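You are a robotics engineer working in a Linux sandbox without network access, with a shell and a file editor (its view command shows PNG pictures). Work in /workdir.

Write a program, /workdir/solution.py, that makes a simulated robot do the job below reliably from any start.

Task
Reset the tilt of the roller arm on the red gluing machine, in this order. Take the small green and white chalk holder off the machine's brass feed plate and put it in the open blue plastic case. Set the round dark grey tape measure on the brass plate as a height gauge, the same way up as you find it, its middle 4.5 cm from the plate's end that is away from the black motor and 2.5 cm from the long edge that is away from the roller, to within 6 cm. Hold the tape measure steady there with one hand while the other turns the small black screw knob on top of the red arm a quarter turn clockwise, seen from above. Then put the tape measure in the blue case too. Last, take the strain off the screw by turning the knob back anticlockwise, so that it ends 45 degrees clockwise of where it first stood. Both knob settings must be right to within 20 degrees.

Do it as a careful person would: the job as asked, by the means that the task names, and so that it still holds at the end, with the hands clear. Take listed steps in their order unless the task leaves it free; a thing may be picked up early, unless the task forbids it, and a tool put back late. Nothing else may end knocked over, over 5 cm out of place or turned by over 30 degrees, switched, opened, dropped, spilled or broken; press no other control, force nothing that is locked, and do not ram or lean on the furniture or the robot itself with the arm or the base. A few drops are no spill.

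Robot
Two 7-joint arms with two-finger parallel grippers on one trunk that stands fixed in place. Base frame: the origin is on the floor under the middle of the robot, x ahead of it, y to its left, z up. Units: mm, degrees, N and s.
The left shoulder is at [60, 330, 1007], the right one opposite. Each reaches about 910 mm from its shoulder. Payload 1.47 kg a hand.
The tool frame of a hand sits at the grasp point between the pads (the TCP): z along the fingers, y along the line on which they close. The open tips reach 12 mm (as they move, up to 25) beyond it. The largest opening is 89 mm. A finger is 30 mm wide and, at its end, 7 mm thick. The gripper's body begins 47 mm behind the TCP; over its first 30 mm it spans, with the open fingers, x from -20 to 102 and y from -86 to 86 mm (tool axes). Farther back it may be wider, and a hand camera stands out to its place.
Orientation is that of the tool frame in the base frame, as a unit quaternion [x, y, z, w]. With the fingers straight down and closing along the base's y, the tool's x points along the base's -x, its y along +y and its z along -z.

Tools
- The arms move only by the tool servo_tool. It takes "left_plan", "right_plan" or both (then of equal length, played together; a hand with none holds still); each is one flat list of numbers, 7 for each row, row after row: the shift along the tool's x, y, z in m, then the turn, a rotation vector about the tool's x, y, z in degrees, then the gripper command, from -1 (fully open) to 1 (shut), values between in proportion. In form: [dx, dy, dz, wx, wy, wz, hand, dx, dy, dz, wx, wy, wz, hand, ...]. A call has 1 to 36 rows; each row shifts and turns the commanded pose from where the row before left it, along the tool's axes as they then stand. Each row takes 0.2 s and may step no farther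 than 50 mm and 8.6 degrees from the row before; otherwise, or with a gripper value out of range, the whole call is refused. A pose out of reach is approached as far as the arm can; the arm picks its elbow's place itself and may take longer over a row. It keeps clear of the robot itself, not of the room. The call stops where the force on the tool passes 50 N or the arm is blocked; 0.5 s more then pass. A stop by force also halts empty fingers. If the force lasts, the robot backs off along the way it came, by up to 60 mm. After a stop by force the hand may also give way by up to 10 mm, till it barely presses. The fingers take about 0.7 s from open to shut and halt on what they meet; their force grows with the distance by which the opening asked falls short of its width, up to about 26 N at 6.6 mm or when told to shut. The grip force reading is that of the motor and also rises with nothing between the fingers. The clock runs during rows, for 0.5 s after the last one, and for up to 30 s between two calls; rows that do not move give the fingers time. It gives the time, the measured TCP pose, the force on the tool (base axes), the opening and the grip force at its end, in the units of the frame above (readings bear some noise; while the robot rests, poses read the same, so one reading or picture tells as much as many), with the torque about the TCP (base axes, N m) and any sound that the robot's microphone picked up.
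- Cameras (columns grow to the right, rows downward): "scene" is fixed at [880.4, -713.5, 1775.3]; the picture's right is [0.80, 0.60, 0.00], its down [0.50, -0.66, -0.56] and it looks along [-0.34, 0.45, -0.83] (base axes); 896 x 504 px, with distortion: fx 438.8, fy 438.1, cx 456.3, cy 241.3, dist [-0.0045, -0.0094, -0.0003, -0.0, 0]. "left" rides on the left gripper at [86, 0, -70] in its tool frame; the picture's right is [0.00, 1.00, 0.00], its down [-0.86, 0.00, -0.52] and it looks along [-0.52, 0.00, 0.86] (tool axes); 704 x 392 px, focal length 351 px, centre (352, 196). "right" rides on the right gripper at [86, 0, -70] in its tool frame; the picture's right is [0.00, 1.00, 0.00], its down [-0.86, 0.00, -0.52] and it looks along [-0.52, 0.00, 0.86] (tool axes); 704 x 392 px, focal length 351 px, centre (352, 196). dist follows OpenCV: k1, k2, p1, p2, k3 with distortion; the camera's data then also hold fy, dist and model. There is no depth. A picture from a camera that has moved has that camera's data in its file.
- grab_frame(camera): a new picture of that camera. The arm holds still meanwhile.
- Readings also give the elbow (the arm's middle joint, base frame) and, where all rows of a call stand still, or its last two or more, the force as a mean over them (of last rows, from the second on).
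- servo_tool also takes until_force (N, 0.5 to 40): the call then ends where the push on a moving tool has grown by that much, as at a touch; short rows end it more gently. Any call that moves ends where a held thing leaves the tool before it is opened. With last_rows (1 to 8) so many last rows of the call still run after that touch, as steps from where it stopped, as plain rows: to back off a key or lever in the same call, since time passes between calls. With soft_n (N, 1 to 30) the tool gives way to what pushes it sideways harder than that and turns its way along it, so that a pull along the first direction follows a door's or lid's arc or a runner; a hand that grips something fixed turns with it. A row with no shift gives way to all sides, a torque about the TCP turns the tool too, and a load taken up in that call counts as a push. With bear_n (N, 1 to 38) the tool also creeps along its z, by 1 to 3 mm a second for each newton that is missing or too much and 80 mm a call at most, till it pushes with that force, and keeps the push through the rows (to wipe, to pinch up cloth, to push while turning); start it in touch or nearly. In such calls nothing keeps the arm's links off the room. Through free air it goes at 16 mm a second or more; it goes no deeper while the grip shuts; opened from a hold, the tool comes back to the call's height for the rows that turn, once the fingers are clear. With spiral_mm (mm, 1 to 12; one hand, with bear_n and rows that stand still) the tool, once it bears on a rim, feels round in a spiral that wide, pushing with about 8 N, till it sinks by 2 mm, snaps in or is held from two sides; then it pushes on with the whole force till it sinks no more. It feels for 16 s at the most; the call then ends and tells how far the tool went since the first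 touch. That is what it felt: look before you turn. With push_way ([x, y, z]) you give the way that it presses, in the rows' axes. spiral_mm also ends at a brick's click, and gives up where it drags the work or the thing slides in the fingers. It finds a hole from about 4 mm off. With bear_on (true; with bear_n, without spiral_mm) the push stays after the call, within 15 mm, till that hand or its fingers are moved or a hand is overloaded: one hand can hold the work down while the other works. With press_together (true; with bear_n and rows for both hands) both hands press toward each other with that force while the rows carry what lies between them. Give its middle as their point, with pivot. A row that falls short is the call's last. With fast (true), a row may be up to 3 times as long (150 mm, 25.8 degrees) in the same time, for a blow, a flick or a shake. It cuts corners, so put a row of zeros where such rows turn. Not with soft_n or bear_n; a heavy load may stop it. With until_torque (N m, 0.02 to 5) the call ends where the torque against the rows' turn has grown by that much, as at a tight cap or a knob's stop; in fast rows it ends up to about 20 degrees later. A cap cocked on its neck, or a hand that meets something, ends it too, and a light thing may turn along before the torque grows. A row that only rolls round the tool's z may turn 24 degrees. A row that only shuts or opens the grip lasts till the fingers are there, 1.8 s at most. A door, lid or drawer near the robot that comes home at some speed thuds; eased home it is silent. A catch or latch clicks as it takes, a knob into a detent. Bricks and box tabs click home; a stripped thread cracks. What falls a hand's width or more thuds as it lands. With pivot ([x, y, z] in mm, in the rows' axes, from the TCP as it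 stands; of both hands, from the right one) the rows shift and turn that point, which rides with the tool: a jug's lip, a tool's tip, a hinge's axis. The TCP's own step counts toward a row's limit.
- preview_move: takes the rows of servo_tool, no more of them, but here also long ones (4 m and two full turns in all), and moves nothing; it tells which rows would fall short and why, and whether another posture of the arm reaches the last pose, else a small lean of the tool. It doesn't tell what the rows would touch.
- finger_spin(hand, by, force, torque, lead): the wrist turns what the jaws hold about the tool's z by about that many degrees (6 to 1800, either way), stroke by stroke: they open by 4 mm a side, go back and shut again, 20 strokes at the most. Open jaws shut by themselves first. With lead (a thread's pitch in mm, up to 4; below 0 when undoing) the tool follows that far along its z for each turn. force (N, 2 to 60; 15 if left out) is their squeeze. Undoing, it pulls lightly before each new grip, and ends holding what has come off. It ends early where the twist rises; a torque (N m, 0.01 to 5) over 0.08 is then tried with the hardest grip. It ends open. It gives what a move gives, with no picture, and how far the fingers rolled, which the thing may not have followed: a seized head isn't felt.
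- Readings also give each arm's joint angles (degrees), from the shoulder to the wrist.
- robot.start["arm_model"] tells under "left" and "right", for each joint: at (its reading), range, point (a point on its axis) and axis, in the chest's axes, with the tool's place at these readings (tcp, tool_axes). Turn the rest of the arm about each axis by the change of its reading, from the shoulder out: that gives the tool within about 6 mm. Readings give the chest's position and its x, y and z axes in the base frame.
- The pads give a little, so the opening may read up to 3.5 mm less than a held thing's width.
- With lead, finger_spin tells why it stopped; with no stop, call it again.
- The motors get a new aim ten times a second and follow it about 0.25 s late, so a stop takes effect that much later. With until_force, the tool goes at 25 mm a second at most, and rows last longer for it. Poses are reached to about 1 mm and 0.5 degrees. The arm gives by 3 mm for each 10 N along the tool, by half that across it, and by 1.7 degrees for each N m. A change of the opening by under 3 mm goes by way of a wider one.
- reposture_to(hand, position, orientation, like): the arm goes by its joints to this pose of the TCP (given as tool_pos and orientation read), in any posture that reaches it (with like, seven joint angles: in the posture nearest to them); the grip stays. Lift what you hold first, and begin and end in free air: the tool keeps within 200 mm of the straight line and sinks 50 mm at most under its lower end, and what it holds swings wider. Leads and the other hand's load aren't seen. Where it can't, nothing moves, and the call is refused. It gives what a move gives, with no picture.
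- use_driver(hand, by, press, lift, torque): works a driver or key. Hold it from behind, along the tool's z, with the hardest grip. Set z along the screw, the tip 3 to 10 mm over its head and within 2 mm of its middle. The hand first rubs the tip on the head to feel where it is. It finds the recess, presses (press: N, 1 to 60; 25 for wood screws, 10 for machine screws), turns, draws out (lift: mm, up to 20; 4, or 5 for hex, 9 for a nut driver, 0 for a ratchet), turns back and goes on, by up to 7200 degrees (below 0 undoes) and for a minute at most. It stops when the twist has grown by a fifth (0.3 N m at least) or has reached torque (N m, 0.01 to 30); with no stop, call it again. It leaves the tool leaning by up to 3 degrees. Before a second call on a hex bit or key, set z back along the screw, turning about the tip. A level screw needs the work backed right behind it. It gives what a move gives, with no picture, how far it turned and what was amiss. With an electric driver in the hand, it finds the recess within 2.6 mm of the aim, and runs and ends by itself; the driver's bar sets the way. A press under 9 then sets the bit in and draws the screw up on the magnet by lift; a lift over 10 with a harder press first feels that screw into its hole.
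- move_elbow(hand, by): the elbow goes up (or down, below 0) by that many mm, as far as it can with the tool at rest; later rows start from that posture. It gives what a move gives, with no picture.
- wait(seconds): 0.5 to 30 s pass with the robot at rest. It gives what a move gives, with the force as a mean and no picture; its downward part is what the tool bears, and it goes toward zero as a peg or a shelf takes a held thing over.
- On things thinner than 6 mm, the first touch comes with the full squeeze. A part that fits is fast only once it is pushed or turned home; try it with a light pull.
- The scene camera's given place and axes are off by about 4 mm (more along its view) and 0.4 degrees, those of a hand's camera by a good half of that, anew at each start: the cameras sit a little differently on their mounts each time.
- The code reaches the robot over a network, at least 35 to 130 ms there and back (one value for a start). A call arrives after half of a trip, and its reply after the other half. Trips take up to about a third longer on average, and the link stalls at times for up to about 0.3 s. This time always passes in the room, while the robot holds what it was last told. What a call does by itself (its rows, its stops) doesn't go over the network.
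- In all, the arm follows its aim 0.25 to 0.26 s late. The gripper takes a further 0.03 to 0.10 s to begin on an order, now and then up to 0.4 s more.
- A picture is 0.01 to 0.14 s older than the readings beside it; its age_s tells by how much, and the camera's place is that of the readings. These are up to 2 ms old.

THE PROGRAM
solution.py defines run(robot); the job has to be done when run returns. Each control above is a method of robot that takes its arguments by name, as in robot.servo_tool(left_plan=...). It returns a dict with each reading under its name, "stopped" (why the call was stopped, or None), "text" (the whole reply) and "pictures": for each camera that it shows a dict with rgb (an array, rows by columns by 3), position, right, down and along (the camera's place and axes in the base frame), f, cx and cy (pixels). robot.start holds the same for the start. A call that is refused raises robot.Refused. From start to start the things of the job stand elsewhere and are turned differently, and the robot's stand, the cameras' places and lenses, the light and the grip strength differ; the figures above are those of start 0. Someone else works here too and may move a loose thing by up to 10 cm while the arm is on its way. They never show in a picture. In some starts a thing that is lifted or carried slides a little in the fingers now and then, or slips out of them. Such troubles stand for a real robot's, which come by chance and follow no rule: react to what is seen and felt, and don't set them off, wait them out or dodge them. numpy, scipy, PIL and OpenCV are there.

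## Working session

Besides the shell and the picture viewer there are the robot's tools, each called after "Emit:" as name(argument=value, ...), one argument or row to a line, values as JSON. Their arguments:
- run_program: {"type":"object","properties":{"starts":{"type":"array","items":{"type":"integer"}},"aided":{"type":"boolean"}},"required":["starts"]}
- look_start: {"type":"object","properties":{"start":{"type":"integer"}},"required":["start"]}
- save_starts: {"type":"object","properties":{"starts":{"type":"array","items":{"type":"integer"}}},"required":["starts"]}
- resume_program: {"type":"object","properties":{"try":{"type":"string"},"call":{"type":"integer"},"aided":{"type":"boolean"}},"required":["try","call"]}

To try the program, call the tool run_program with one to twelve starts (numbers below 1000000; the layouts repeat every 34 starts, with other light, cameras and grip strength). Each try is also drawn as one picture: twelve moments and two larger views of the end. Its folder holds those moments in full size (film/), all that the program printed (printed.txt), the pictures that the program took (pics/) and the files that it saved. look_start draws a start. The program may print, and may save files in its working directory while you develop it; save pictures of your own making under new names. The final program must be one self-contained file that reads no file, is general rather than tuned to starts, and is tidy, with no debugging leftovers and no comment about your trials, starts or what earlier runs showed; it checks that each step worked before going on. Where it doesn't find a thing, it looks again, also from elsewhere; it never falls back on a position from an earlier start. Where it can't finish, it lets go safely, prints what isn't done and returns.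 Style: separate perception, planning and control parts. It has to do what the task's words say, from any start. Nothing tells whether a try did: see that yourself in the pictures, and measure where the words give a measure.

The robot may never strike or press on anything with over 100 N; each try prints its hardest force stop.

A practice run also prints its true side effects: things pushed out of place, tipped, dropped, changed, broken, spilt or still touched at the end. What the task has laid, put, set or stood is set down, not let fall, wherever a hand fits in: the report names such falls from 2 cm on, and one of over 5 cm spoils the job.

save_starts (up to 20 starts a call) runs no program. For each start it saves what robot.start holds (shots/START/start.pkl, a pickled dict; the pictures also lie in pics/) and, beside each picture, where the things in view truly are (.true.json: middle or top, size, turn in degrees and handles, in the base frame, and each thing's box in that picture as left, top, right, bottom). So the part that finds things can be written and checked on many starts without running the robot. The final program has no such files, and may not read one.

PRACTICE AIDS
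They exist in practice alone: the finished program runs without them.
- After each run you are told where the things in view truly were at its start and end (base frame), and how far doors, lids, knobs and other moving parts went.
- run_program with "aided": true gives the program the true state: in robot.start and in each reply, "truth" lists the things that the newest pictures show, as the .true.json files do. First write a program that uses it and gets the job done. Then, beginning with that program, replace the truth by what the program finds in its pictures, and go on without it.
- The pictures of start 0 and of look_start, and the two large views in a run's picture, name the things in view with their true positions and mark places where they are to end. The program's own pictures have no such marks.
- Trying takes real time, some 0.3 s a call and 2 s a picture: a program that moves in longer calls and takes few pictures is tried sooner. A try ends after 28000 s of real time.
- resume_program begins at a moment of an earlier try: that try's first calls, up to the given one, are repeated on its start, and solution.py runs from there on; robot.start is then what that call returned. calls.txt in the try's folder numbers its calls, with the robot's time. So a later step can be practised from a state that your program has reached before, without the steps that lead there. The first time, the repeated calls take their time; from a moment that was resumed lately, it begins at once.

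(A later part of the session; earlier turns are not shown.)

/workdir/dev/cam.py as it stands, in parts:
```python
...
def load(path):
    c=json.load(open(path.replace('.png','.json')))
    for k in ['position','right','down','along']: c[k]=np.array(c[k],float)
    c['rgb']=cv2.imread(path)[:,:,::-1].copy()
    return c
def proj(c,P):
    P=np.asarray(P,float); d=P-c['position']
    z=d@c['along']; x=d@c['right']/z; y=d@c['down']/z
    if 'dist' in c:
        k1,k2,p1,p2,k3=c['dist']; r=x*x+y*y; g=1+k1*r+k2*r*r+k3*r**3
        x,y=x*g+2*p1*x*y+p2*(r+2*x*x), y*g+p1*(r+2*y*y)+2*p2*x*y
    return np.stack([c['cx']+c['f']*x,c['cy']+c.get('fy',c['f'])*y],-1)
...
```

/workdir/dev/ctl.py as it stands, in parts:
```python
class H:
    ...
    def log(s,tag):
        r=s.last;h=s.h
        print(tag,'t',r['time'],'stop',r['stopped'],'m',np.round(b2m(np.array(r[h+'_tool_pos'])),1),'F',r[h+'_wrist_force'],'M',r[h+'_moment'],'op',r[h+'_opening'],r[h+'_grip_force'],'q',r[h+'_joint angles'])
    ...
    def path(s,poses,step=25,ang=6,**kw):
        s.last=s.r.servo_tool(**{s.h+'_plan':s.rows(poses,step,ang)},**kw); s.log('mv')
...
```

```bash
cd /workdir; cat dev/cam.py dev/ba.py dev/meas.py dev/e6.py dev/e4.py dev/mont.py; python dev/tab.py
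```

```text
import numpy as np, json, cv2
def load(path):
    c=json.load(open(path.replace('.png','.json')))
    for k in ['position','right','down','along']: c[k]=np.array(c[k],float)
    c['rgb']=cv2.imread(path)[:,:,::-1].copy()
    return c
def proj(c,P):
    P=np.asarray(P,float); d=P-c['position']
    z=d@c['along']; x=d@c['right']/z; y=d@c['down']/z
    if 'dist' in c:
        k1,k2,p1,p2,k3=c['dist']; r=x*x+y*y; g=1+k1*r+k2*r*r+k3*r**3
        x,y=x*g+2*p1*x*y+p2*(r+2*x*x), y*g+p1*(r+2*y*y)+2*p2*x*y
    return np.stack([c['cx']+c['f']*x,c['cy']+c.get('fy',c['f'])*y],-1)
def ray(c,uv):
    uv=np.asarray(uv,float)
    x=(uv[...,0]-c['cx'])/c['f']; y=(uv[...,1]-c['cy'])/c.get('fy',c['f'])
    if 'dist' in c:
        k1,k2,p1,p2,k3=c['dist']; x0,y0=x,y
        for _ in range(6):
            r=x*x+y*y; g=1+k1*r+k2*r*r+k3*r**3
            x,y=(x0-2*p1*x*y-p2*(r+2*x*x))/g,(y0-p1*(r+2*y*y)-2*p2*x*y)/g
    d=x[...,None]*c['right']+y[...,None]*c['down']+c['along']
    return d/np.linalg.norm(d,axis=-1,keepdims=True)
def onz(c,uv,z):
    d=ray(c,uv); t=(z-c['position'][2])/d[...,2]
    return c['position']+t[...,None]*d
def truth(s):
    th={}
    for c in ['left','right','scene']:
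        for t in json.load(open(f'/workdir/shots/{s}/pics/000_{c}.true.json'))['things']:
            th[t['name']]=t
    return th
U=np.array([1,-1,0])/2**.5; V=np.array([1,1,0])/2**.5
def m2b(m,O=(779,-416)):
    m=np.asarray(m,float)
    return np.array([O[0],O[1],0])+m[...,0:1]*U+m[...,1:2]*V+m[...,2:3]*np.array([0,0,1.])
def b2m(p,O=(779,-416)):
    d=np.asarray(p,float)-np.array([O[0],O[1],0])
    return np.stack([d@U,d@V,d[...,2]],-1)
def ortho(c,z,ur,vr,s=4,O=(779,-416),grid=20):
    us=np.arange(ur[0],ur[1],1/s); vs=np.arange(vr[1],vr[0],-1/s)
    uu,vv=np.meshgrid(us,vs)
    uv=proj(c,m2b(np.stack([uu,vv,np.full_like(uu,z)],-1),O)).astype(np.float32)
    im=cv2.remap(c['rgb'],uv[...,0]-.5,uv[...,1]-.5,cv2.INTER_CUBIC)[:,:,::-1].copy()
    if grid:
        for u in range(int(np.ceil(ur[0]/grid))*grid,ur[1],grid):
            cv2.putText(im,str(u),(int((u-ur[0])*s)-8,12),0,.4,(0,255,255),1)
            for v in range(int(np.ceil(vr[0]/grid))*grid,vr[1],grid):
                cv2.drawMarker(im,(int((u-ur[0])*s),int((vr[1]-v)*s)),(255,0,255),0,6)
        for v in range(int(np.ceil(vr[0]/grid))*grid,vr[1],grid): cv2.putText(im,str(v),(0,int((vr[1]-v)*s)+4),0,.4,(0,255,255),1)
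    return im
def tri(obs):
    A=np.zeros((3,3));b=np.zeros(3)
    for c,uv in obs:
        d=ray(c,uv); M=np.eye(3)-np.outer(d,d); A+=M; b+=M@c['position']
    P=np.linalg.solve(A,b)
    return P,[float(np.round(np.linalg.norm(proj(c,P)-uv),1)) for c,uv in obs]
import sys,glob; sys.path.insert(0,'/workdir/dev')
from cam import *
from scipy.spatial.transform import Rotation as Rot
from scipy.optimize import least_squares
np.set_printoptions(precision=2,suppress=True)
def corrected(c,e):
    C=np.c_[c['right'],c['down'],c['along']]; C=Rot.from_matrix(C).as_matrix()
    d=dict(c); d['position']=c['position']+C@e[:3]; C=C@Rot.from_rotvec(np.radians(e[3:6])).as_matrix()
    d['right'],d['down'],d['along']=C.T
    if len(e)>6: d['f']=c['f']*(1+e[6]/100)
    return d
def ba(files,extra=0):
    C=[load(f) for f in files]; sift=cv2.SIFT_create(1500); K=[]
    for c in C:
        g=cv2.cvtColor(c['rgb'],cv2.COLOR_RGB2GRAY); m=np.full(g.shape,255,np.uint8); m[250:,80:235]=0; m[250:,470:630]=0
        k,d=sift.detectAndCompute(g,m); K.append((np.array([p.pt for p in k])+0.25,d))
    bf=cv2.BFMatcher(); M=[]
    def epi(a,b,pa,pb):
        ra,rb=ray(a,pa),ray(b,pb); t=b['position']-a['position']; n=np.cross(t,ra); n/=np.linalg.norm(n,axis=1,keepdims=True)
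        return (n*rb).sum(1)*350
    for i in range(len(C)):
        for j in range(i):
            if np.linalg.norm(C[i]['position']-C[j]['position'])<40: continue
            m=[(a.queryIdx,a.trainIdx) for a,b in bf.knnMatch(K[i][1],K[j][1],2) if a.distance<.7*b.distance]
            if len(m)<15: continue
            m=np.array(m); pa,pb=K[i][0][m[:,0]],K[j][0][m[:,1]]
            ok=abs(epi(C[i],C[j],pa,pb))<8
            if ok.sum()>12: M.append((i,j,pa[ok],pb[ok]))
    def f(e):
        D=[corrected(c,e) for c in C]
        return np.concatenate([epi(D[i],D[j],pa,pb) for i,j,pa,pb in M])
    r=least_squares(f,np.zeros(6+extra),loss='cauchy',f_scale=.4)
    print(len(M),len(r.fun),'med before',np.median(abs(f(np.zeros(6)))),'after',np.median(abs(r.fun)),r.x, np.sqrt(np.diag(np.linalg.inv(r.jac.T@r.jac)))*.4)
    return r.x
if __name__=='__main__':
    a=sorted(glob.glob('runs/005_start0/pics/*_right.png'))[1:]; b=sorted(glob.glob('runs/003_start0/pics/*_right.png'))[1:]
    print([x[-13:-10] for x in a])
    ba(a); ba(b); ba(a+b); ba(a+b,1)
import sys,glob; sys.path.insert(0,'/workdir/dev')
from ba import *
from scipy.optimize import minimize
from scipy.ndimage import map_coordinates
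E0=np.array([.67,.15,-1.35,-.17,-.21,-.03])
C={}
for r in ['005','003']:
    for f in sorted(glob.glob(f'runs/{r}_start0/pics/*_right.png'))[1:]:
        c=corrected(load(f),E0); c['f32']=cv2.GaussianBlur(c['rgb'].astype(np.float32),(0,0),.7); C[r[2]+f[-12:-10]]=c
def samp(c,uv):
    uv=uv.astype(np.float32)-.5
    return cv2.remap(c['f32'],uv[None,:,0],uv[None,:,1],cv2.INTER_LINEAR,borderMode=cv2.BORDER_REPLICATE)[0]
def seg(c,a,b,d):
    A,B=proj(c,m2b(np.array([a,b]))); t=np.linspace(.05,.95,40)[:,None]; p=A+t*(B-A); n=(B-A)[::-1]*[1,-1]; n/=np.linalg.norm(n)
    g=np.linalg.norm(samp(c,p+d*n)-samp(c,p-d*n),axis=1)
    return np.mean(np.tanh(g/90))
def fitline(name,a,b,views,free):
    x0=np.r_[a,b].astype(float)
    def mk(x):
        y=x0.copy()
        for xi,idx in zip(x,free): y[list(idx)]+=xi
        return y
    x=np.zeros(len(free))
    for d in (2.5,1.5,.8):
        x=minimize(lambda x:-sum(seg(C[k],mk(x)[:3],mk(x)[3:],d) for k in views),x,method='Nelder-Mead',options=dict(initial_simplex=x+np.r_[np.zeros((1,len(x))),np.eye(len(x))*d*.6],xatol=.02,fatol=1e-4)).x
    y=mk(x); print(name,y.round(1),[round(float(seg(C[k],y[:3],y[3:],.8)),2) for k in views])
def fitcyl(name,a,b,r,views):
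    def sc(x,d):
        A=np.array([a[0],a[1]+x[0],a[2]+x[1]]);B=np.array([b[0],b[1]+x[2],b[2]+x[3]]); s=0
        for k in views:
            c=C[k]; e=b2m(c['position'])-A; ax=(B-A)/np.linalg.norm(B-A); e-=ax*(e@ax); D=np.linalg.norm(e); e/=D; w=np.cross(ax,e); R=r+x[4]
            for sg in (1,-1):
                o=R*(e*R/D+sg*w*np.sqrt(1-R*R/D/D)); s+=seg(c,A+o,B+o,d)
        return -s
    x=np.zeros(5)
    for d in (2.5,1.5,.8): x=minimize(sc,x,args=(d,),method='Nelder-Mead',options=dict(initial_simplex=x+np.r_[np.zeros((1,5)),np.eye(5)*d*.6],xatol=.02,fatol=1e-4)).x
    print(name,a[0],a[1]+x[0],a[2]+x[1],b[0],b[1]+x[2],b[2]+x[3],r+x[4])
if __name__=='__main__':
    al=['505','508','510','513','523','525','528','530','305','312','314','319','321']
    fitline('plate outer',(-96,-26,881),(90,-31,881),al,[(1,),(4,),(2,),(5,)])
    fitline('plate far',(90,-30,881),(90,-8,881),al+['515','518'],[(0,),(3,),(2,5)])
    fitline('plate tab',(-96,-25,881),(-96,-8,881),al,[(0,3),(2,5)])
    fitline('plate near',(-88,10,881),(-88,30,881),al,[(0,3),(2,5)])
    fitline('bracket',(-105,-5,875),(-105,110,875),['505','508','510','513','523','319','321'],[(0,),(3,),(2,5)])
    fitline('farplate',(-88,111,878),(95,111,878),['505','508','510','513','515','518','305','309','312','321'],[(1,),(4,),(2,5)])
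    fitline('cross near',(158,-50,923),(158,20,923),['505','508','510','515','525','305','309','312','314','316','321'],[(0,),(3,),(2,5)])
    fitline('cross end',(159,-54,923),(179,-54,923),['505','510','523','305','309','312','321'],[(1,4),(2,5)])
    fitcyl('roller',(-70,49.5,914),(115,49.5,911),22,al)
    fitcyl('arm',(185,49.5,912),(270,49.5,912),23,['505','508','513','515','518','520','525','307','309','316'])
    cv2.imwrite('dev/a.png',np.vstack([ortho(C['508'],900,(-130,380),(-110,140),3),ortho(C['520'],963,(110,365),(-75,25),6,grid=10)]))
import json
def look(c,t,head,S=np.array([60,-330,1007.])):
    c=np.array(c,float)
    for _ in range(40):
        a=(t-c)/np.linalg.norm(t-c)
        up=np.array([np.cos(np.radians(head)),np.sin(np.radians(head)),0])
        dn=-(up-a*(up@a)); dn/=np.linalg.norm(dn); rt=np.cross(dn,a)
        C=np.c_[rt,dn,a]@rotm([1,0,0],np.radians(-8)); T=np.c_[[0,1,0],[-.8553,0,-.5181],[-.5181,0,.8553]]
        R=Rot.from_matrix(C@T.T).as_matrix(); p=c-R@np.array([86,0,-70])
        d=p-S; al=d@R[:,2]
        if np.hypot(al-247,np.sqrt(d@d-al*al)-76)<635: break
        c[:2]-=5*d[:2]/np.linalg.norm(d[:2])
    return p,R
def run(robot):
    R=H(robot,'right'); L=H(robot,'left'); R.log=L.log=lambda t:None
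    qr=[-15,30,0,80,0,0,0]; ql=[45,30,0,80,0,0,0]
    O[:2]=tr(robot.start,'brass feed plate')['top'][:2]
    T={t['name']:t for t in robot.start['truth']}; log=[]
    def shot(tag):
        r=R.pic()
        for t in r['truth']: T[t['name']]=t
        r=R.last; log.append((tag,r['right_opening'],r['right_tool_pos'],r['right_orientation'],dict(T)))
    L.go([250,480,1150],frame(30,70),ql)
    R.go(*look(m2b([-20,-80,1350]),m2b([60,20,880]),-10),qr); shot('over')
    for eye,hd in (([20,-20,1220],-10),([-30,-50,1220],50),([0,90,1220],-55),([-170,-150,1180],10)):
        R.go(*look(m2b(eye),m2b([40,20,880]),hd),qr); shot('machine')
    R.go(*look([520,-200,1330],np.array([520,-130,720.]),10),qr); shot('table')
    R.go(*look([520,20,1300],np.array([560,50,720.]),50),qr); shot('table')
    c=np.array(T['blue case']['top']); a=np.degrees(np.arctan2(c[1]+330,c[0]-60))
    R.go(*look(c+[0,0,330],c,a),qr); shot('case')
    for k in range(2):
        t=T['tape measure']; c=np.array(t['centre']); a=np.degrees(np.arctan2(c[1]+330,c[0]-60)); y=(t['yaw']-a+90)%180-90+a
        if k==0: R.go(*look(c+[0,0,300],c,a),qr)
        else: R.go(c+[2,-3,110],frame(y+4,90),qr)
        shot('tape')
    R.path([(R.pose()[0]*[1,1,0]+[0,0,1080],R.pose()[1])])
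    c=np.array(T['chalk holder']['centre']); side=1 if b2m(c)[1]>50 else -1
    R.go(*look(c+V*50*side+[0,0,280],c,-10),qr); shot('chalk')
    R.go(*look(c+V*30*side-U*70+[0,0,260],c,-10),qr); shot('chalk')
    R.go(*look(m2b([160,-30,1170]),m2b([171,-24,963]),-15),qr); shot('knob')
    json.dump(log,open('log.json','w'))
def run(robot):
    R=H(robot,'right'); L=H(robot,'left')
    qr=[-15,30,0,80,0,0,0]; ql=[45,30,0,80,0,0,0]
    L.go([350,330,1150],frame(0,70),ql)
    t=tr(robot.start,'tape measure'); c=np.array(t['centre'])
    Rg=frame(t['yaw']-180,90)
    R.go(c+[0,0,250],Rg,qr)
    R.mv(c+[0,0,70],Rg)
    R.mv(c+[0,0,14],Rg)
    R.grip(0)
    R.mv(c+[0,0,230],Rg)
    P=m2b([-85,-8,881+33.5+14]); Rp=frame(-46,90)
    R.mv(P+[0,0,40],Rp)
    R.mv(P+[0,0,8],Rp)
    R.mv(P+[0,0,-6],Rp,step=2,until_force=2.5)
    R.pic()
    R.grip(42)
    R.mv(P+[0,0,100],Rp)
    t=tr(R.pic(),'tape measure'); print(t,b2m(t['centre']))
    R.go(m2b([60,-110,1100]),frame(-10,45),qr)
    S=np.array([60,330,1007.]); az=np.degrees(np.arctan2(*(np.array(t['centre'])-S)[1::-1])); Rl=frame(az,24); d=frame(az,0)[:,2]
    def at(r): return np.array([*(S+d*r)[:2],912.5])
    L.go(at(830)+[0,0,30],Rl,ql); L.pic()
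    L.grip(50)
    L.mv(at(880),Rl); L.pic()
    for r in (898,901,903,905):
        L.mv(at(r),Rl,step=5); print('reach',np.linalg.norm(L.pose()[0]-S))
    L.grip(0); L.grip(0)
    print('reach',np.linalg.norm(L.pose()[0]-S))
    t=tr(L.pic(),'tape measure'); print(t,b2m(t['centre']))
    K=m2b([170.7,-24,965])
    R.go(m2b([150,-34,1030]),frame(-15,45),qr); R.pic()
    for k in range(2):
        Rk=frame(8,35)
        R.mv(K-Rk[:,2]*40,Rk); R.grip(66)
        R.mv(K,Rk); R.pic()
        R.grip(0); print(tr(R.pic(),'roller gap knob')['now'])
        for a in (-7,-22,-37):
            R.mv(K,frame(a,35),ang=4); print(tr(R.pic(),'roller gap knob')['now'], 'sound' in R.last['text'])
        R.grip(66); print(tr(R.pic(),'roller gap knob')['now'])
        R.mv(K-frame(-37,35)[:,2]*40)
    R.mv(m2b([150,-34,1030]),frame(-15,45)); R.grip(89); R.pic()
    R.pic('scene')
    L.last=R.last; L.log('L')
    t=tr(L.pic(),'tape measure'); print(t,b2m(t['centre']))
import sys,cv2,numpy as np
def mont(paths,out,cols=2,scale=1.0):
    ims=[]
    for p in paths:
        im=cv2.imread(p) if isinstance(p,str) else p
        if isinstance(p,str):
            im=cv2.resize(im,(int(704*scale),int(392*scale)),interpolation=cv2.INTER_CUBIC if scale>=1 else cv2.INTER_AREA)
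            cv2.putText(im,'/'.join(p.split('/')[-3::2])[:-4],(4,14),0,.45,(0,255,255),1)
        ims.append(im)
    while len(ims)%cols: ims.append(np.zeros_like(ims[0]))
    cv2.imwrite(out,np.vstack([np.hstack(ims[i:i+cols]) for i in range(0,len(ims),cols)]))
if __name__=='__main__':
    mont(sys.argv[4:],sys.argv[1],int(sys.argv[2]),float(sys.argv[3]))
 0 cha 798,-420,887 y-22 [65, 12, 11] t0| tap 412,-163,753 y173 [72, 32, 67] t1| blu 685,55,724 y44 [96, 113] t| bra 779,-416,881 y-135 [60, 170] t| rol 883,-554,963 y-0 [] t|  set()
 1 cha 811,-449,887 y25 [65, 12, 11] t0| tap 406,-123,753 y-150 [72, 32, 67] t1| blu 672,125,724 y-46 [96, 113] t| bra 779,-416,881 y-135 [60, 170] t| rol 883,-554,963 y-0 [] t|  set()
 2 cha 795,-464,887 y-54 [65, 12, 11] t0| tap 429,-231,753 y48 [72, 32, 67] t1| blu 509,21,724 y-179 [96, 113] t| bra 779,-416,881 y-135 [60, 170] t| rol 883,-554,963 y-0 [] t|  set()
 3 cha 793,-432,887 y-45 [65, 12, 11] t0| tap 367,-30,753 y-152 [72, 32, 67] t1| blu 470,-87,724 y45 [96, 113] t| bra 779,-416,881 y-135 [60, 170] t| rol 883,-554,963 y-0 [] t|  set()
 4 cha 803,-434,887 y-102 [65, 12, 11] t0| tap 506,-118,753 y-25 [72, 32, 67] t1| blu 551,35,724 y-86 [96, 113] t| bra 779,-416,881 y-135 [60, 170] t| rol 882,-554,963 y-0 [] t|  set()
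 5 cha 697,-406,887 y161 [65, 12, 11] t0| tap 390,-245,753 y-162 [72, 32, 67] t1| blu 465,-49,724 y103 [96, 113] t| bra 743,-452,881 y-135 [60, 170] t| rol 847,-590,963 y-0 [] t|  set()
 6 cha 790,-373,884 y-45 [65, 12, 11] t0| tap 420,-214,753 y74 [72, 32, 67] t1| blu 449,-32,724 y-174 [96, 113] t| bra 743,-452,881 y-135 [60, 170] t| rol 847,-590,963 y-0 [] t|  set()
 7 cha 784,-411,887 y-56 [65, 12, 11] t0| tap 568,-121,753 y-57 [72, 32, 67] t1| blu 483,-27,724 y29 [96, 113] t| bra 779,-416,881 y-135 [60, 170] t| rol 883,-554,963 y-0 [] t|  set()
 8 cha 746,-391,887 y46 [65, 12, 11] t0| tap 513,-38,753 y-145 [72, 32, 67] t1| blu 754,95,724 y35 [96, 113] t| bra 779,-416,881 y-135 [60, 170] t| rol 883,-554,963 y-0 [] t|  {'size 43 right insole', 'size 43 left insole'}
 9 cha 762,-479,887 y34 [65, 12, 11] t0| tap 411,-112,753 y-122 [72, 32, 67] t1| blu 646,79,724 y178 [96, 113] t| bra 743,-452,881 y-135 [60, 170] t| rol 847,-590,963 y-0 [] t|  set()
10 cha 816,-455,887 y-45 [65, 12, 11] t0| tap 407,-131,753 y-169 [72, 32, 67] t1| blu 535,-15,724 y-48 [96, 113] t| bra 779,-416,881 y-135 [60, 170] t| rol 883,-554,963 y-0 [] t|  set()
11 cha 756,-410,887 y-11 [65, 12, 11] t0| tap 564,-137,753 y-112 [72, 32, 67] t1| blu 439,-16,724 y-4 [96, 113] t| bra 779,-416,881 y-135 [60, 170] t| rol 883,-554,963 y-0 [] t|  set()
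12 cha 838,-325,884 y-45 [65, 12, 11] t0| tap 392,-83,753 y-138 [72, 32, 67] t1| blu 659,79,724 y6 [96, 113] t| bra 779,-416,881 y-135 [60, 170] t| rol 883,-554,963 y-0 [] t|  {'size 43 right insole', 'size 43 left insole'}
13 cha 764,-375,887 y126 [65, 12, 11] t0| tap 449,-198,753 y48 [72, 32, 67] t1| blu 573,111,724 y22 [96, 113] t| bra 779,-416,881 y-135 [60, 170] t| rol 883,-554,963 y-0 [] t|  set()
14 cha 775,-401,887 y105 [65, 12, 11] t0| tap 419,-34,753 y170 [72, 32, 67] t1| blu 699,70,724 y-162 [96, 113] t| bra 779,-416,881 y-135 [60, 170] t| rol 883,-554,963 y-0 [] t|  set()
15 cha 750,-394,887 y-142 [65, 12, 11] t0| tap 325,-126,753 y-55 [72, 32, 67] t1| blu 506,-35,724 y-128 [96, 113] t| bra 779,-416,881 y-135 [60, 170] t| rol 883,-554,963 y-0 [] t|  set()
16 cha 837,-326,884 y-45 [65, 12, 11] t0| tap 338,-151,753 y-6 [72, 32, 67] t1| blu 548,-40,724 y-112 [96, 113] t| bra 779,-416,881 y-135 [60, 170] t| rol 883,-554,963 y-0 [] t|  set()
17 cha 819,-459,887 y112 [65, 12, 11] t0| tap 371,-124,753 y136 [72, 32, 67] t1| blu 516,-65,724 y-113 [96, 113] t| bra 779,-416,881 y-135 [60, 170] t| rol 883,-554,963 y-0 [] t|  set()
18 cha 728,-440,887 y-56 [65, 12, 11] t0| tap 420,-103,753 y77 [72, 32, 67] t1| blu 651,88,724 y-100 [96, 113] t| bra 743,-452,881 y-135 [60, 170] t| rol 847,-590,963 y-0 [] t|  set()
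19 cha 785,-493,887 y-54 [65, 12, 11] t0| tap 632,-85,753 y-11 [72, 32, 67] t1| blu 626,127,724 y63 [96, 113] t| bra 743,-452,881 y-135 [60, 170] t| rol 847,-590,963 y-0 [] t|  set()
20 cha 857,-507,887 y-123 [65, 12, 11] t0| tap 357,-147,753 y9 [72, 32, 67] t1| blu 689,102,724 y138 [96, 113] t| bra 814,-452,881 y-135 [60, 170] t| rol 918,-590,963 y-0 [] t|  set()
21 cha 814,-438,887 y160 [65, 12, 11] t0| tap 501,12,753 y-138 [72, 32, 67] t1| blu 586,-85,724 y11 [96, 113] t| bra 779,-416,881 y-135 [60, 170] t| rol 883,-554,963 y-0 [] t|  set()
22 cha 823,-432,887 y-51 [65, 12, 11] t0| tap 435,-107,753 y-50 [72, 32, 67] t1| blu 663,141,724 y-105 [96, 113] t| bra 779,-416,881 y-135 [60, 170] t| rol 883,-554,963 y-0 [] t|  set()
23 cha 783,-380,884 y-45 [65, 12, 11] t0| tap 320,-179,753 y-146 [72, 32, 67] t1| blu 554,-10,724 y-76 [96, 113] t| bra 743,-452,881 y-135 [60, 170] t| rol 847,-590,963 y-0 [] t|  set()
24 cha 746,-379,887 y-116 [65, 12, 11] t0| tap 451,-41,753 y-39 [72, 32, 67] t1| blu 683,57,724 y66 [96, 113] t| bra 779,-416,881 y-135 [60, 170] t| rol 883,-554,963 y-0 [] t|  set()
25 cha 781,-399,887 y131 [65, 12, 11] t0| tap 391,-95,753 y84 [72, 32, 67] t1| blu 513,-168,724 y-173 [96, 113] t| bra 779,-416,881 y-135 [60, 170] t| rol 882,-554,963 y-0 [] t|  set()
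26 cha 778,-432,887 y107 [65, 12, 11] t0| tap 442,-63,753 y-148 [72, 32, 67] t1| blu 738,101,724 y104 [96, 113] t| bra 779,-416,881 y-135 [60, 170] t| rol 883,-554,963 y-0 [] t|  set()
27 cha 741,-380,887 y-45 [65, 12, 11] t0| tap 408,-156,753 y151 [72, 32, 67] t1| blu 608,16,724 y117 [96, 113] t| bra 779,-416,881 y-135 [60, 170] t| rol 883,-554,963 y-0 [] t|  set()
28 cha 749,-470,887 y-5 [65, 12, 11] t0| tap 396,-73,753 y-94 [72, 32, 67] t1| blu 527,15,724 y172 [96, 113] t| bra 743,-452,881 y-135 [60, 170] t| rol 847,-590,963 y-0 [] t|  set()
29 cha 710,-424,887 y68 [65, 12, 11] t0| tap 329,-214,753 y-148 [72, 32, 67] t1| blu 639,0,724 y-69 [96, 113] t| bra 743,-452,881 y-135 [60, 170] t| rol 847,-590,963 y-0 [] t|  set()
30 cha 799,-466,887 y-53 [65, 12, 11] t0| tap 571,-55,753 y17 [72, 32, 67] t1| blu 629,77,724 y8 [96, 113] t| bra 779,-416,881 y-135 [60, 170] t| rol 883,-554,963 y-0 [] t|  set()
31 cha 756,-446,887 y-43 [65, 12, 11] t0| tap 330,-196,753 y175 [72, 32, 67] t1| blu 484,5,724 y-138 [96, 113] t| bra 743,-452,881 y-135 [60, 170] t| rol 847,-590,963 y-0 [] t|  set()
32 cha 717,-429,887 y-134 [65, 12, 11] t0| tap 386,-25,753 y-118 [72, 32, 67] t1| blu 442,-165,724 y-39 [96, 113] t| bra 743,-452,881 y-135 [60, 170] t| rol 847,-590,963 y-0 [] t|  set()
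33 cha 827,-459,887 y-148 [65, 12, 11] t0| tap 330,-80,753 y5 [72, 32, 67] t1| blu 521,59,724 y-102 [96, 113] t| bra 779,-416,881 y-135 [60, 170] t| rol 883,-554,963 y-0 [] t|  set()
0 [320.4, 5.0, 1196.0] [235.6, -217.1, 1316.4] [0.2, 0.0, 1007.1] [ 880.4 -713.5 1775.3] [-0.3397  0.4479 -0.827 ] 438.8 350.8 350.8 ['age_s', 'rgb']
1 [320.2, 10.5, 1195.9] [272.4, -281.5, 1216.2] [-0.2, 0.0, 1006.9] [1191.5 -124.6 1778. ] [-0.6285 -0.1583 -0.7615] 605.0 350.8 350.8 ['age_s', 'rgb']
2 [316.9, -46.5, 1271.0] [272.4, -281.6, 1228.7] [0.1, -0.1, 1007.0] [ 534.4 -886.6 1729.9] [ 0.1071  0.6374 -0.7631] 696.3 350.8 350.8 ['age_s', 'rgb']
3 [319.4, -22.9, 1233.5] [336.9, -447.7, 1284.3] [-0.0, 0.1, 1007.0] [1280.6 -252.2 1594.4] [-0.7923 -0.1316 -0.5957] 605.1 350.8 350.8 ['age_s', 'rgb']
4 [319.9, -17.2, 1196.2] [308.7, -398.3, 1249.2] [0.0, -0.1, 1006.9] [1177.    10.  1687.5] [-0.6373 -0.3435 -0.6899] 581.0 350.8 350.8 ['age_s', 'rgb']
5 [317.6, -42.2, 1216.6] [215.2, -327.2, 1295.2] [-0.1, -0.1, 1006.9] [-167.8 -660.7 1602.2] [ 0.7029  0.401  -0.5875] 696.3 350.8 350.8 ['age_s', 'rgb']
6 [319.7, -20.8, 1196.1] [390.7, -405.5, 1216.5] [-0.1, -0.0, 1006.9] [1032.3   65.4 1762. ] [-0.4974 -0.4018 -0.7689] 660.5 350.8 350.8 ['age_s', 'rgb']
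7 [319.0, -30.7, 1196.0] [381.9, -450.6, 1253.9] [0.0, -0.0, 1007.0] [ 975.9 -760.8 1713.2] [-0.468   0.4171 -0.7791] 479.1 350.8 350.8 ['age_s', 'rgb']
8 [319.9, 13.7, 1216.9] [421.6, -478.5, 1217.2] [0.0, -0.0, 1007.0] [1201.   662.2 1803.2] [-0.4214 -0.6271 -0.6551] 626.9 350.8 350.8 ['age_s', 'rgb']
9 [318.0, -38.2, 1195.9] [272.3, -281.4, 1216.6] [0.1, 0.2, 1006.8] [ 746.6  489.9 1672.2] [-0.2128 -0.6548 -0.7252] 449.7 350.8 350.8 ['age_s', 'rgb']
10 [318.0, -39.2, 1226.1] [261.8, -291.2, 1300.3] [-0.2, -0.0, 1007.0] [1007.1 -621.6 1772.5] [-0.4567  0.3356 -0.8239] 448.2 350.8 350.8 ['age_s', 'rgb']
11 [508.3, 30.0, 1196.1] [281.0, -272.8, 1265.5] [-0.0, 0.0, 1006.8] [ 720.8 -788.5 1802.2] [-0.1284  0.5142 -0.848 ] 579.5 350.8 350.8 ['age_s', 'rgb']
12 [390.6, 17.2, 1286.6] [395.3, -459.0, 1220.5] [-0.2, -0.1, 1007.0] [ 827.7  499.  1638.2] [-0.2698 -0.6551 -0.7057] 469.9 350.8 350.8 ['age_s', 'rgb']
13 [319.9, 18.8, 1263.2] [257.9, -294.8, 1229.7] [0.1, 0.0, 1006.9] [ 388.8 -931.3 1634.3] [ 0.2805  0.7031 -0.6534] 696.3 350.8 350.8 ['age_s', 'rgb']
14 [390.2, 35.2, 1284.9] [345.9, -385.8, 1249.3] [0.1, -0.0, 1007.1] [ 565.3 -949.8 1621.4] [ 0.1047  0.7306 -0.6747] 696.3 350.8 350.8 ['age_s', 'rgb']
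15 [316.7, -48.3, 1195.9] [278.9, -275.0, 1215.9] [-0.1, 0.1, 1007.0] [1194.  -212.9 1724.5] [-0.6712 -0.152  -0.7256] 655.1 350.8 350.8 ['age_s', 'rgb']
16 [318.0, -36.5, 1196.0] [264.3, -288.7, 1298.6] [-0.1, -0.1, 1006.8] [ 696.7  442.4 1665.9] [-0.1946 -0.6804 -0.7065] 524.6 350.8 350.8 ['age_s', 'rgb']
17 [319.8, -15.0, 1227.4] [261.7, -291.1, 1294.0] [-0.0, -0.1, 1007.0] [1090.  -127.  1787.2] [-0.6012 -0.2681 -0.7528] 628.4 350.8 350.8 ['age_s', 'rgb']
18 [461.8, 28.5, 1246.7] [332.6, -438.1, 1265.5] [0.0, 0.2, 1007.0] [ 635.5 -875.3 1714. ] [-0.0356  0.6246 -0.7801] 602.7 350.8 350.8 ['age_s', 'rgb']
19 [461.6, 33.7, 1234.6] [255.7, -296.7, 1271.3] [-0.1, -0.1, 1007.1] [1124.1 -417.4 1798.6] [-0.5803  0.1516 -0.8002] 508.7 350.8 350.8 ['age_s', 'rgb']
20 [320.3, -4.1, 1195.9] [372.7, -424.5, 1218.2] [-0.2, -0.1, 1007.1] [ 944.8  309.6 1777.7] [-0.2856 -0.51   -0.8114] 485.4 350.8 350.8 ['age_s', 'rgb']
21 [319.4, -24.3, 1196.1] [272.0, -281.6, 1271.3] [0.2, -0.1, 1007.0] [ 655.7 -996.8 1615.1] [-0.0338  0.7673 -0.6404] 672.2 350.8 350.8 ['age_s', 'rgb']
22 [462.5, 20.3, 1236.7] [301.5, -249.9, 1269.0] [-0.1, -0.0, 1007.0] [ 602.4 -945.1 1584. ] [ 0.0536  0.7544 -0.6542] 696.3 350.8 350.8 ['age_s', 'rgb']
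23 [318.5, -33.5, 1195.9] [215.3, -327.4, 1301.5] [-0.2, 0.0, 1007.1] [1057.6  -34.  1789.8] [-0.5512 -0.3327 -0.7652] 529.8 350.8 350.8 ['age_s', 'rgb']
24 [320.4, -1.7, 1247.5] [250.0, -200.3, 1322.8] [0.0, 0.1, 1007.1] [ 966.7  310.9 1778. ] [-0.35   -0.5129 -0.7838] 491.4 350.8 350.8 ['age_s', 'rgb']
25 [320.3, 7.6, 1195.8] [309.1, -403.4, 1225.2] [-0.1, 0.1, 1007.0] [  98.1 -906.3 1680.7] [ 0.4599  0.6083 -0.6469] 696.3 350.8 350.8 ['age_s', 'rgb']
26 [320.5, -0.7, 1195.9] [250.9, -300.8, 1285.8] [-0.1, -0.1, 1007.0] [1243.   147.7 1679.1] [-0.6039 -0.3984 -0.6904] 462.4 350.8 350.8 ['age_s', 'rgb']
27 [319.1, -28.3, 1196.0] [194.6, -254.8, 1323.8] [-0.1, 0.0, 1006.9] [  499.5 -1026.   1550.4] [ 0.1053  0.8261 -0.5535] 656.7 350.8 350.8 ['age_s', 'rgb']
28 [320.2, -10.5, 1196.1] [402.0, -425.3, 1232.5] [-0.1, 0.1, 1006.9] [1224.3  -71.9 1691.2] [-0.6808 -0.2689 -0.6813] 696.3 350.8 350.8 ['age_s', 'rgb']
29 [318.7, -33.2, 1195.9] [242.7, -307.1, 1285.8] [0.1, 0.1, 1007.1] [  669.  -1037.4  1533.8] [-0.0866  0.809  -0.5814] 635.3 350.8 350.8 ['age_s', 'rgb']
30 [390.8, 24.9, 1284.8] [299.8, -252.1, 1253.7] [-0.1, -0.2, 1007.4] [ 338.6 -984.5 1468.1] [ 0.3896  0.773  -0.5007] 696.3 350.8 350.8 ['age_s', 'rgb']
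31 [315.7, -55.1, 1196.2] [189.4, -258.4, 1325.9] [0.0, 0.1, 1006.9] [  -9.  -764.2 1666.3] [ 0.5698  0.4777 -0.6687] 696.3 350.8 350.8 ['age_s', 'rgb']
32 [318.1, -39.1, 1196.1] [352.8, -383.2, 1238.8] [-0.2, -0.1, 1007.1] [ 534.   443.5 1686.3] [-0.0903 -0.7187 -0.6894] 547.7 350.8 350.8 ['age_s', 'rgb']
33 [320.2, 9.6, 1196.1] [282.3, -271.3, 1293.6] [0.1, 0.1, 1007.2] [ 660.1 -937.6 1672.5] [-0.0396  0.7128 -0.7003] 618.9 350.8 350.8 ['age_s', 'rgb']
```

```bash
cd /workdir; ls runs/010_start23/pics | tr '\n' ' '; python dev/mont.py dev/m0.png 3 0.75 $(ls runs/010_start23/pics/*_right.png | tail -n +2 | head -12)
```

```text
000_left.json 000_left.png 000_right.json 000_right.png 000_scene.json 000_scene.png 004_right.json 004_right.png 006_right.json 006_right.png 008_right.json 008_right.png 011_right.json 011_right.png 013_right.json 013_right.png 016_right.json 016_right.png 018_right.json 018_right.png 020_right.json 020_right.png 023_right.json 023_right.png 025_right.json 025_right.png 029_right.json 029_right.png 031_right.json 031_right.png 033_right.json 033_right.png 
```

View /workdir/dev/m0.png

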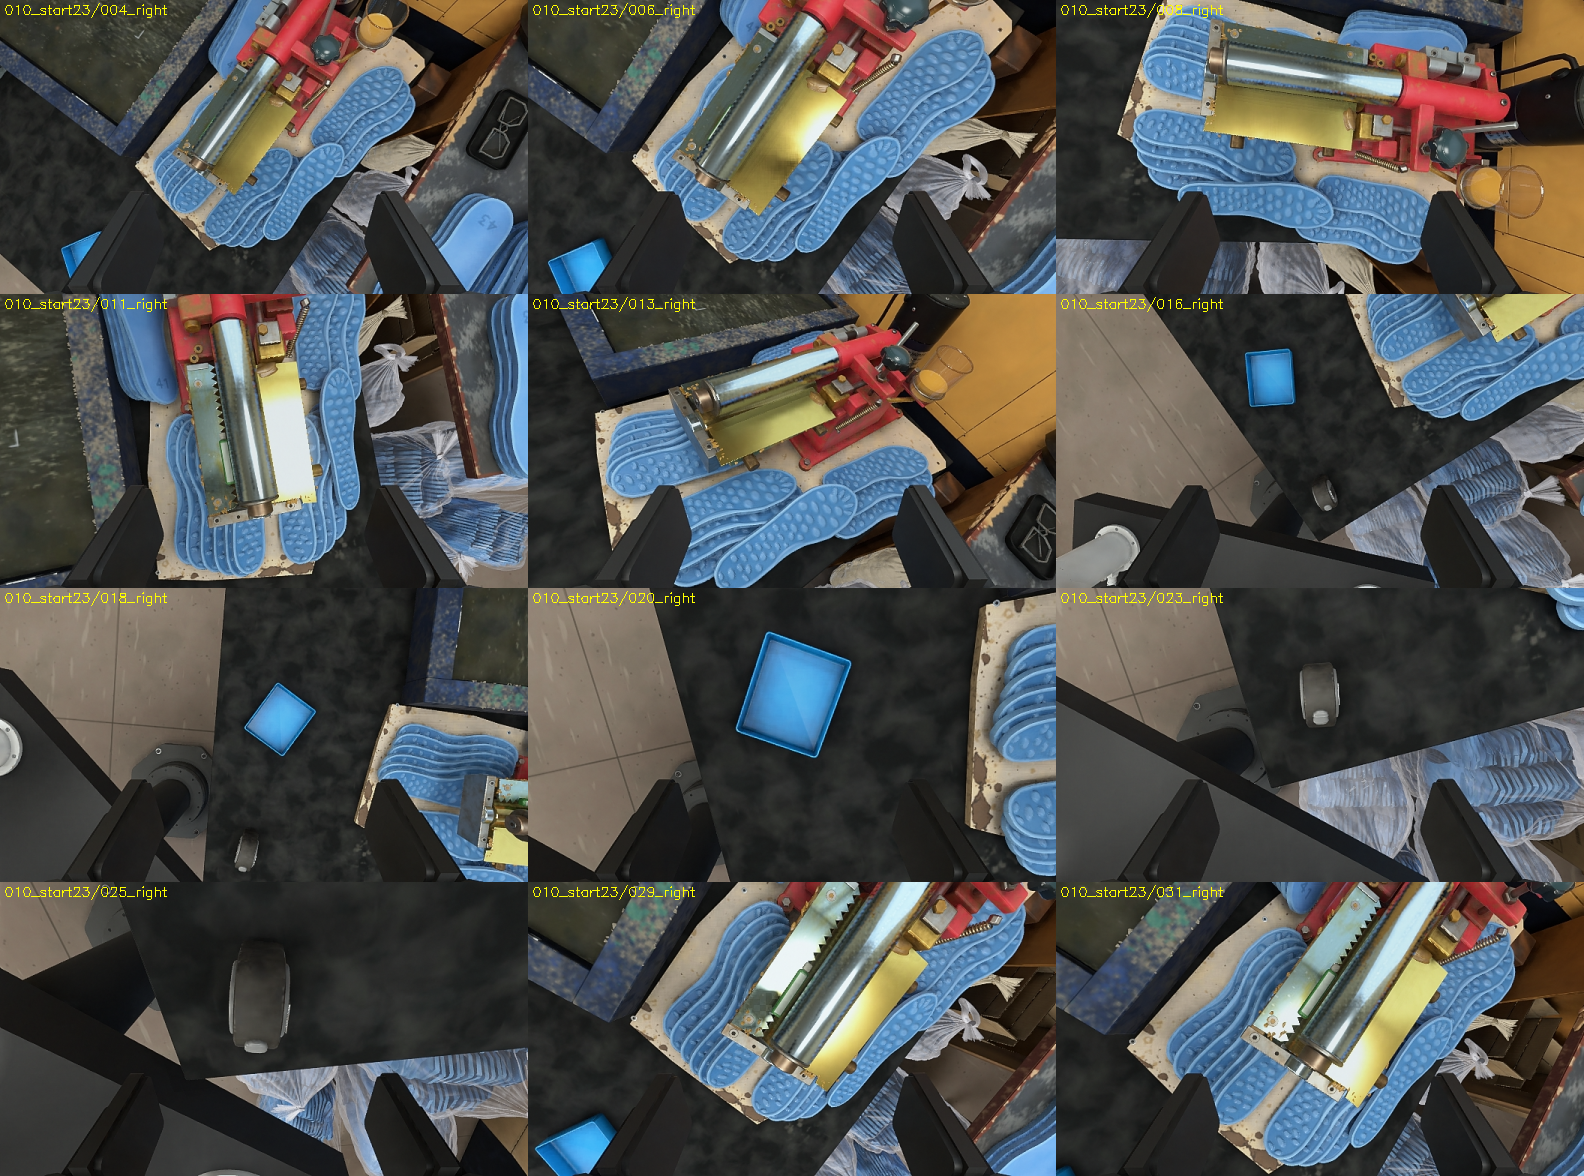

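View /workdir/start0/pics/000_scene.png

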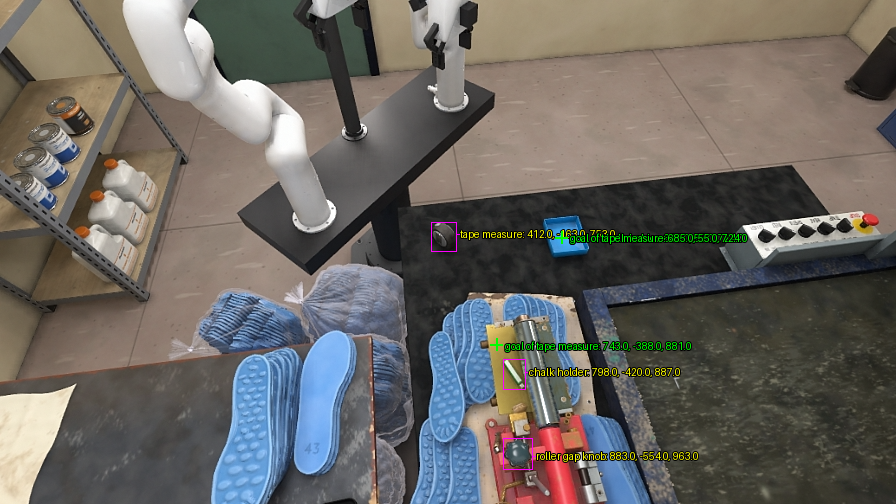

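```bash
cd /workdir; cat > dev/crops.py <<'EOF'
import sys,glob,json; sys.path.insert(0,'/workdir/dev')
from cam import *
runs=['009_start22']+['010_start%d'%s for s in (23,12,33,8,20,59)]
name=sys.argv[1]; idx=[int(x) for x in sys.argv[2].split(',')]; half=float(sys.argv[3])
rows=[]
for r in runs:
    fs=sorted(glob.glob(f'runs/{r}/pics/*_right.png'))[1:]; log=json.load(open(f'runs/{r}/log.json'))
    t=log[-1][4][name]; P=np.array(t.get('centre',t.get('top')),float); row=[]
    for i in idx:
        c=load(fs[i]); uv=proj(c,P); s=half*c['f']/np.linalg.norm(P-c['position'])/100
        M=np.array([[s,0,uv[0]-100*s-.5],[0,s,uv[1]-100*s-.5]])
        row.append(cv2.warpAffine(c['rgb'][:,:,::-1],M,(200,200),flags=cv2.INTER_CUBIC|cv2.WARP_INVERSE_MAP))
    rows.append(np.hstack(row))
cv2.imwrite('dev/m0.png',np.vstack(rows))
EOF
python dev/crops.py 'chalk holder' 0,1,2,3,4,10,11 55
```

```text
(no output)
```

View /workdir/dev/m0.png

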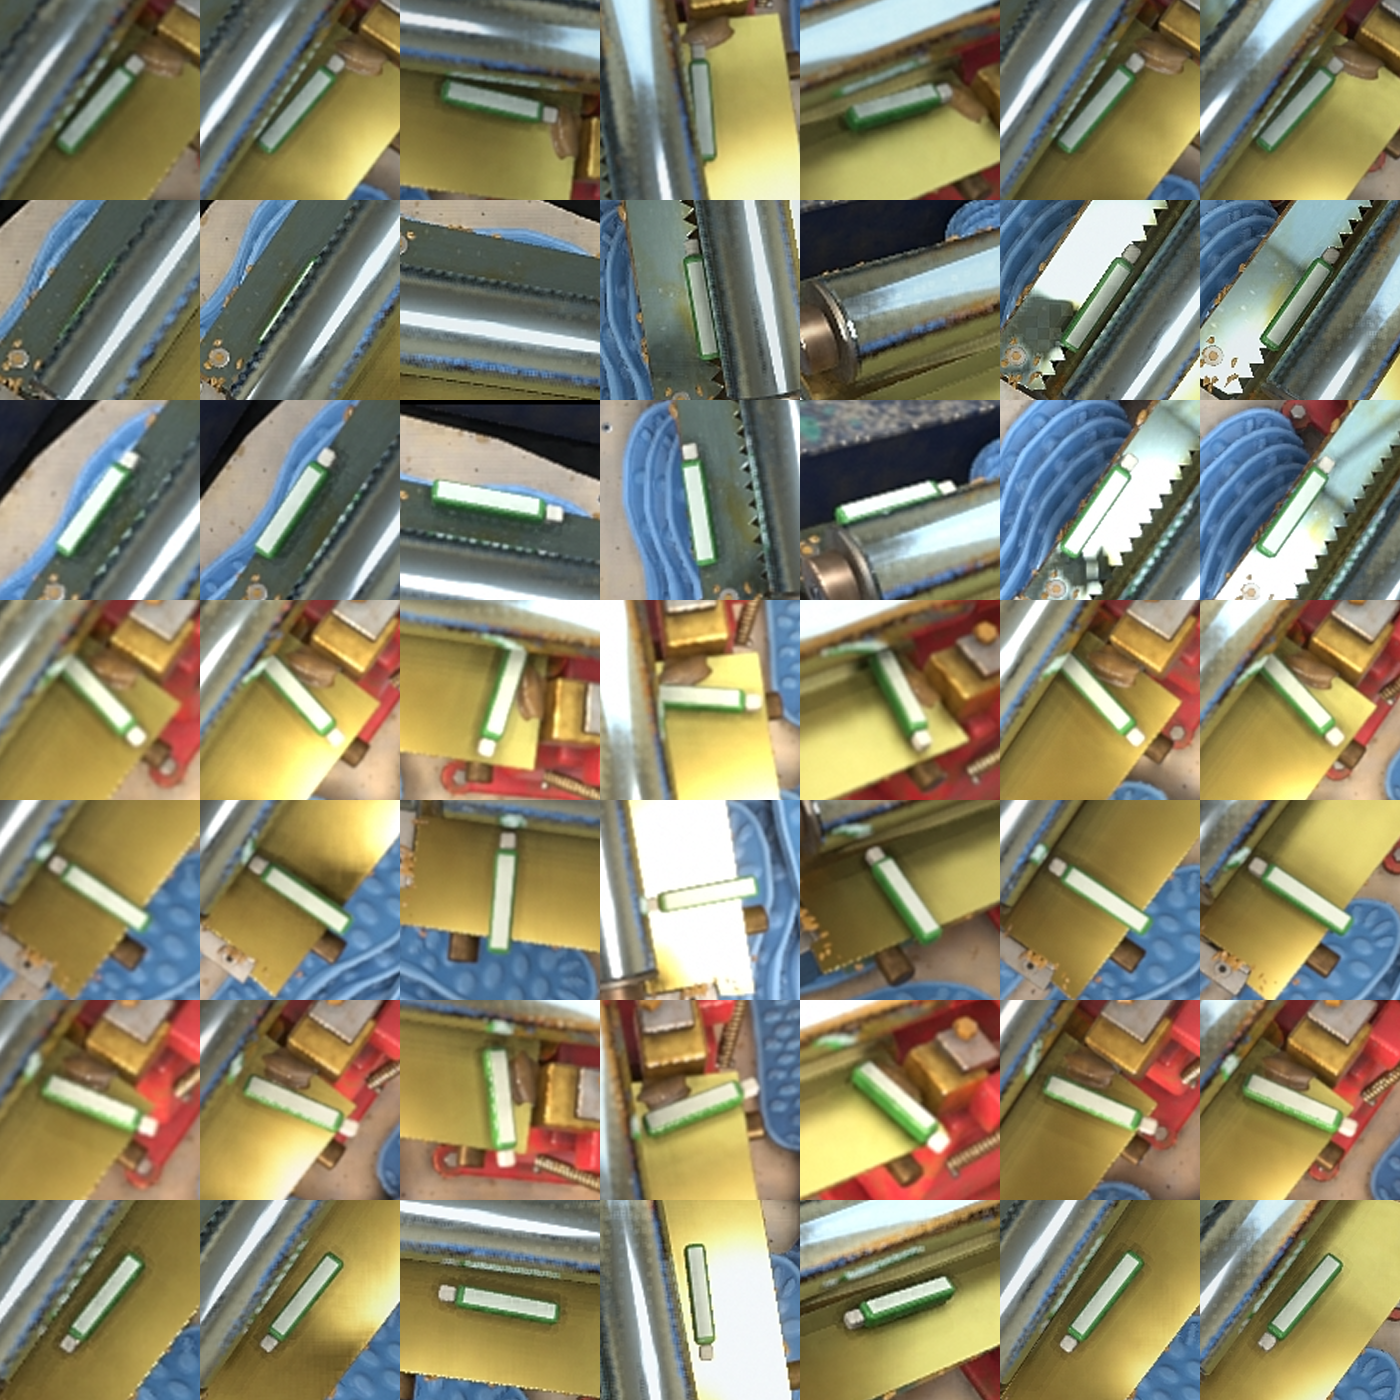

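```bash
cd /workdir; python dev/crops.py 'tape measure' 5,6,8,9 70; python - <<'EOF'
import cv2,numpy as np,glob
a=cv2.imread('/workdir/dev/m0.png')
a=np.clip((a/255.)**.7*330,0,255).astype(np.uint8)
b=np.hstack([a[:800],np.vstack([a[800:],np.zeros((200,800,3),np.uint8)])])
cv2.imwrite('/workdir/dev/m0.png',b)
EOF
ls runs/004_start0/pics runs/006_start0/pics | grep png | tr '\n' ' '; python dev/mont.py dev/m1.png 3 0.75 $(ls runs/004_start0/pics/*_right.png | tail -n +2 | head -4) $(ls runs/006_start0/pics/*.png | tail -n +4 | head -8)
```

```text
000_left.png 000_right.png 000_scene.png 047_right.png 050_right.png 053_right.png 060_left.png 062_left.png 064_left.png 067_left.png 069_left.png 000_left.png 000_right.png 000_scene.png 013_right.png 016_right.png 020_left.png 023_left.png 031_left.png 034_right.png 038_right.png 041_right.png 043_right.png 045_right.png 047_right.png 050_right.png 056_right.png 058_right.png 060_right.png 063_right.png 065_right.png 067_right.png 072_right.png 073_scene.png 074_left.png 
```

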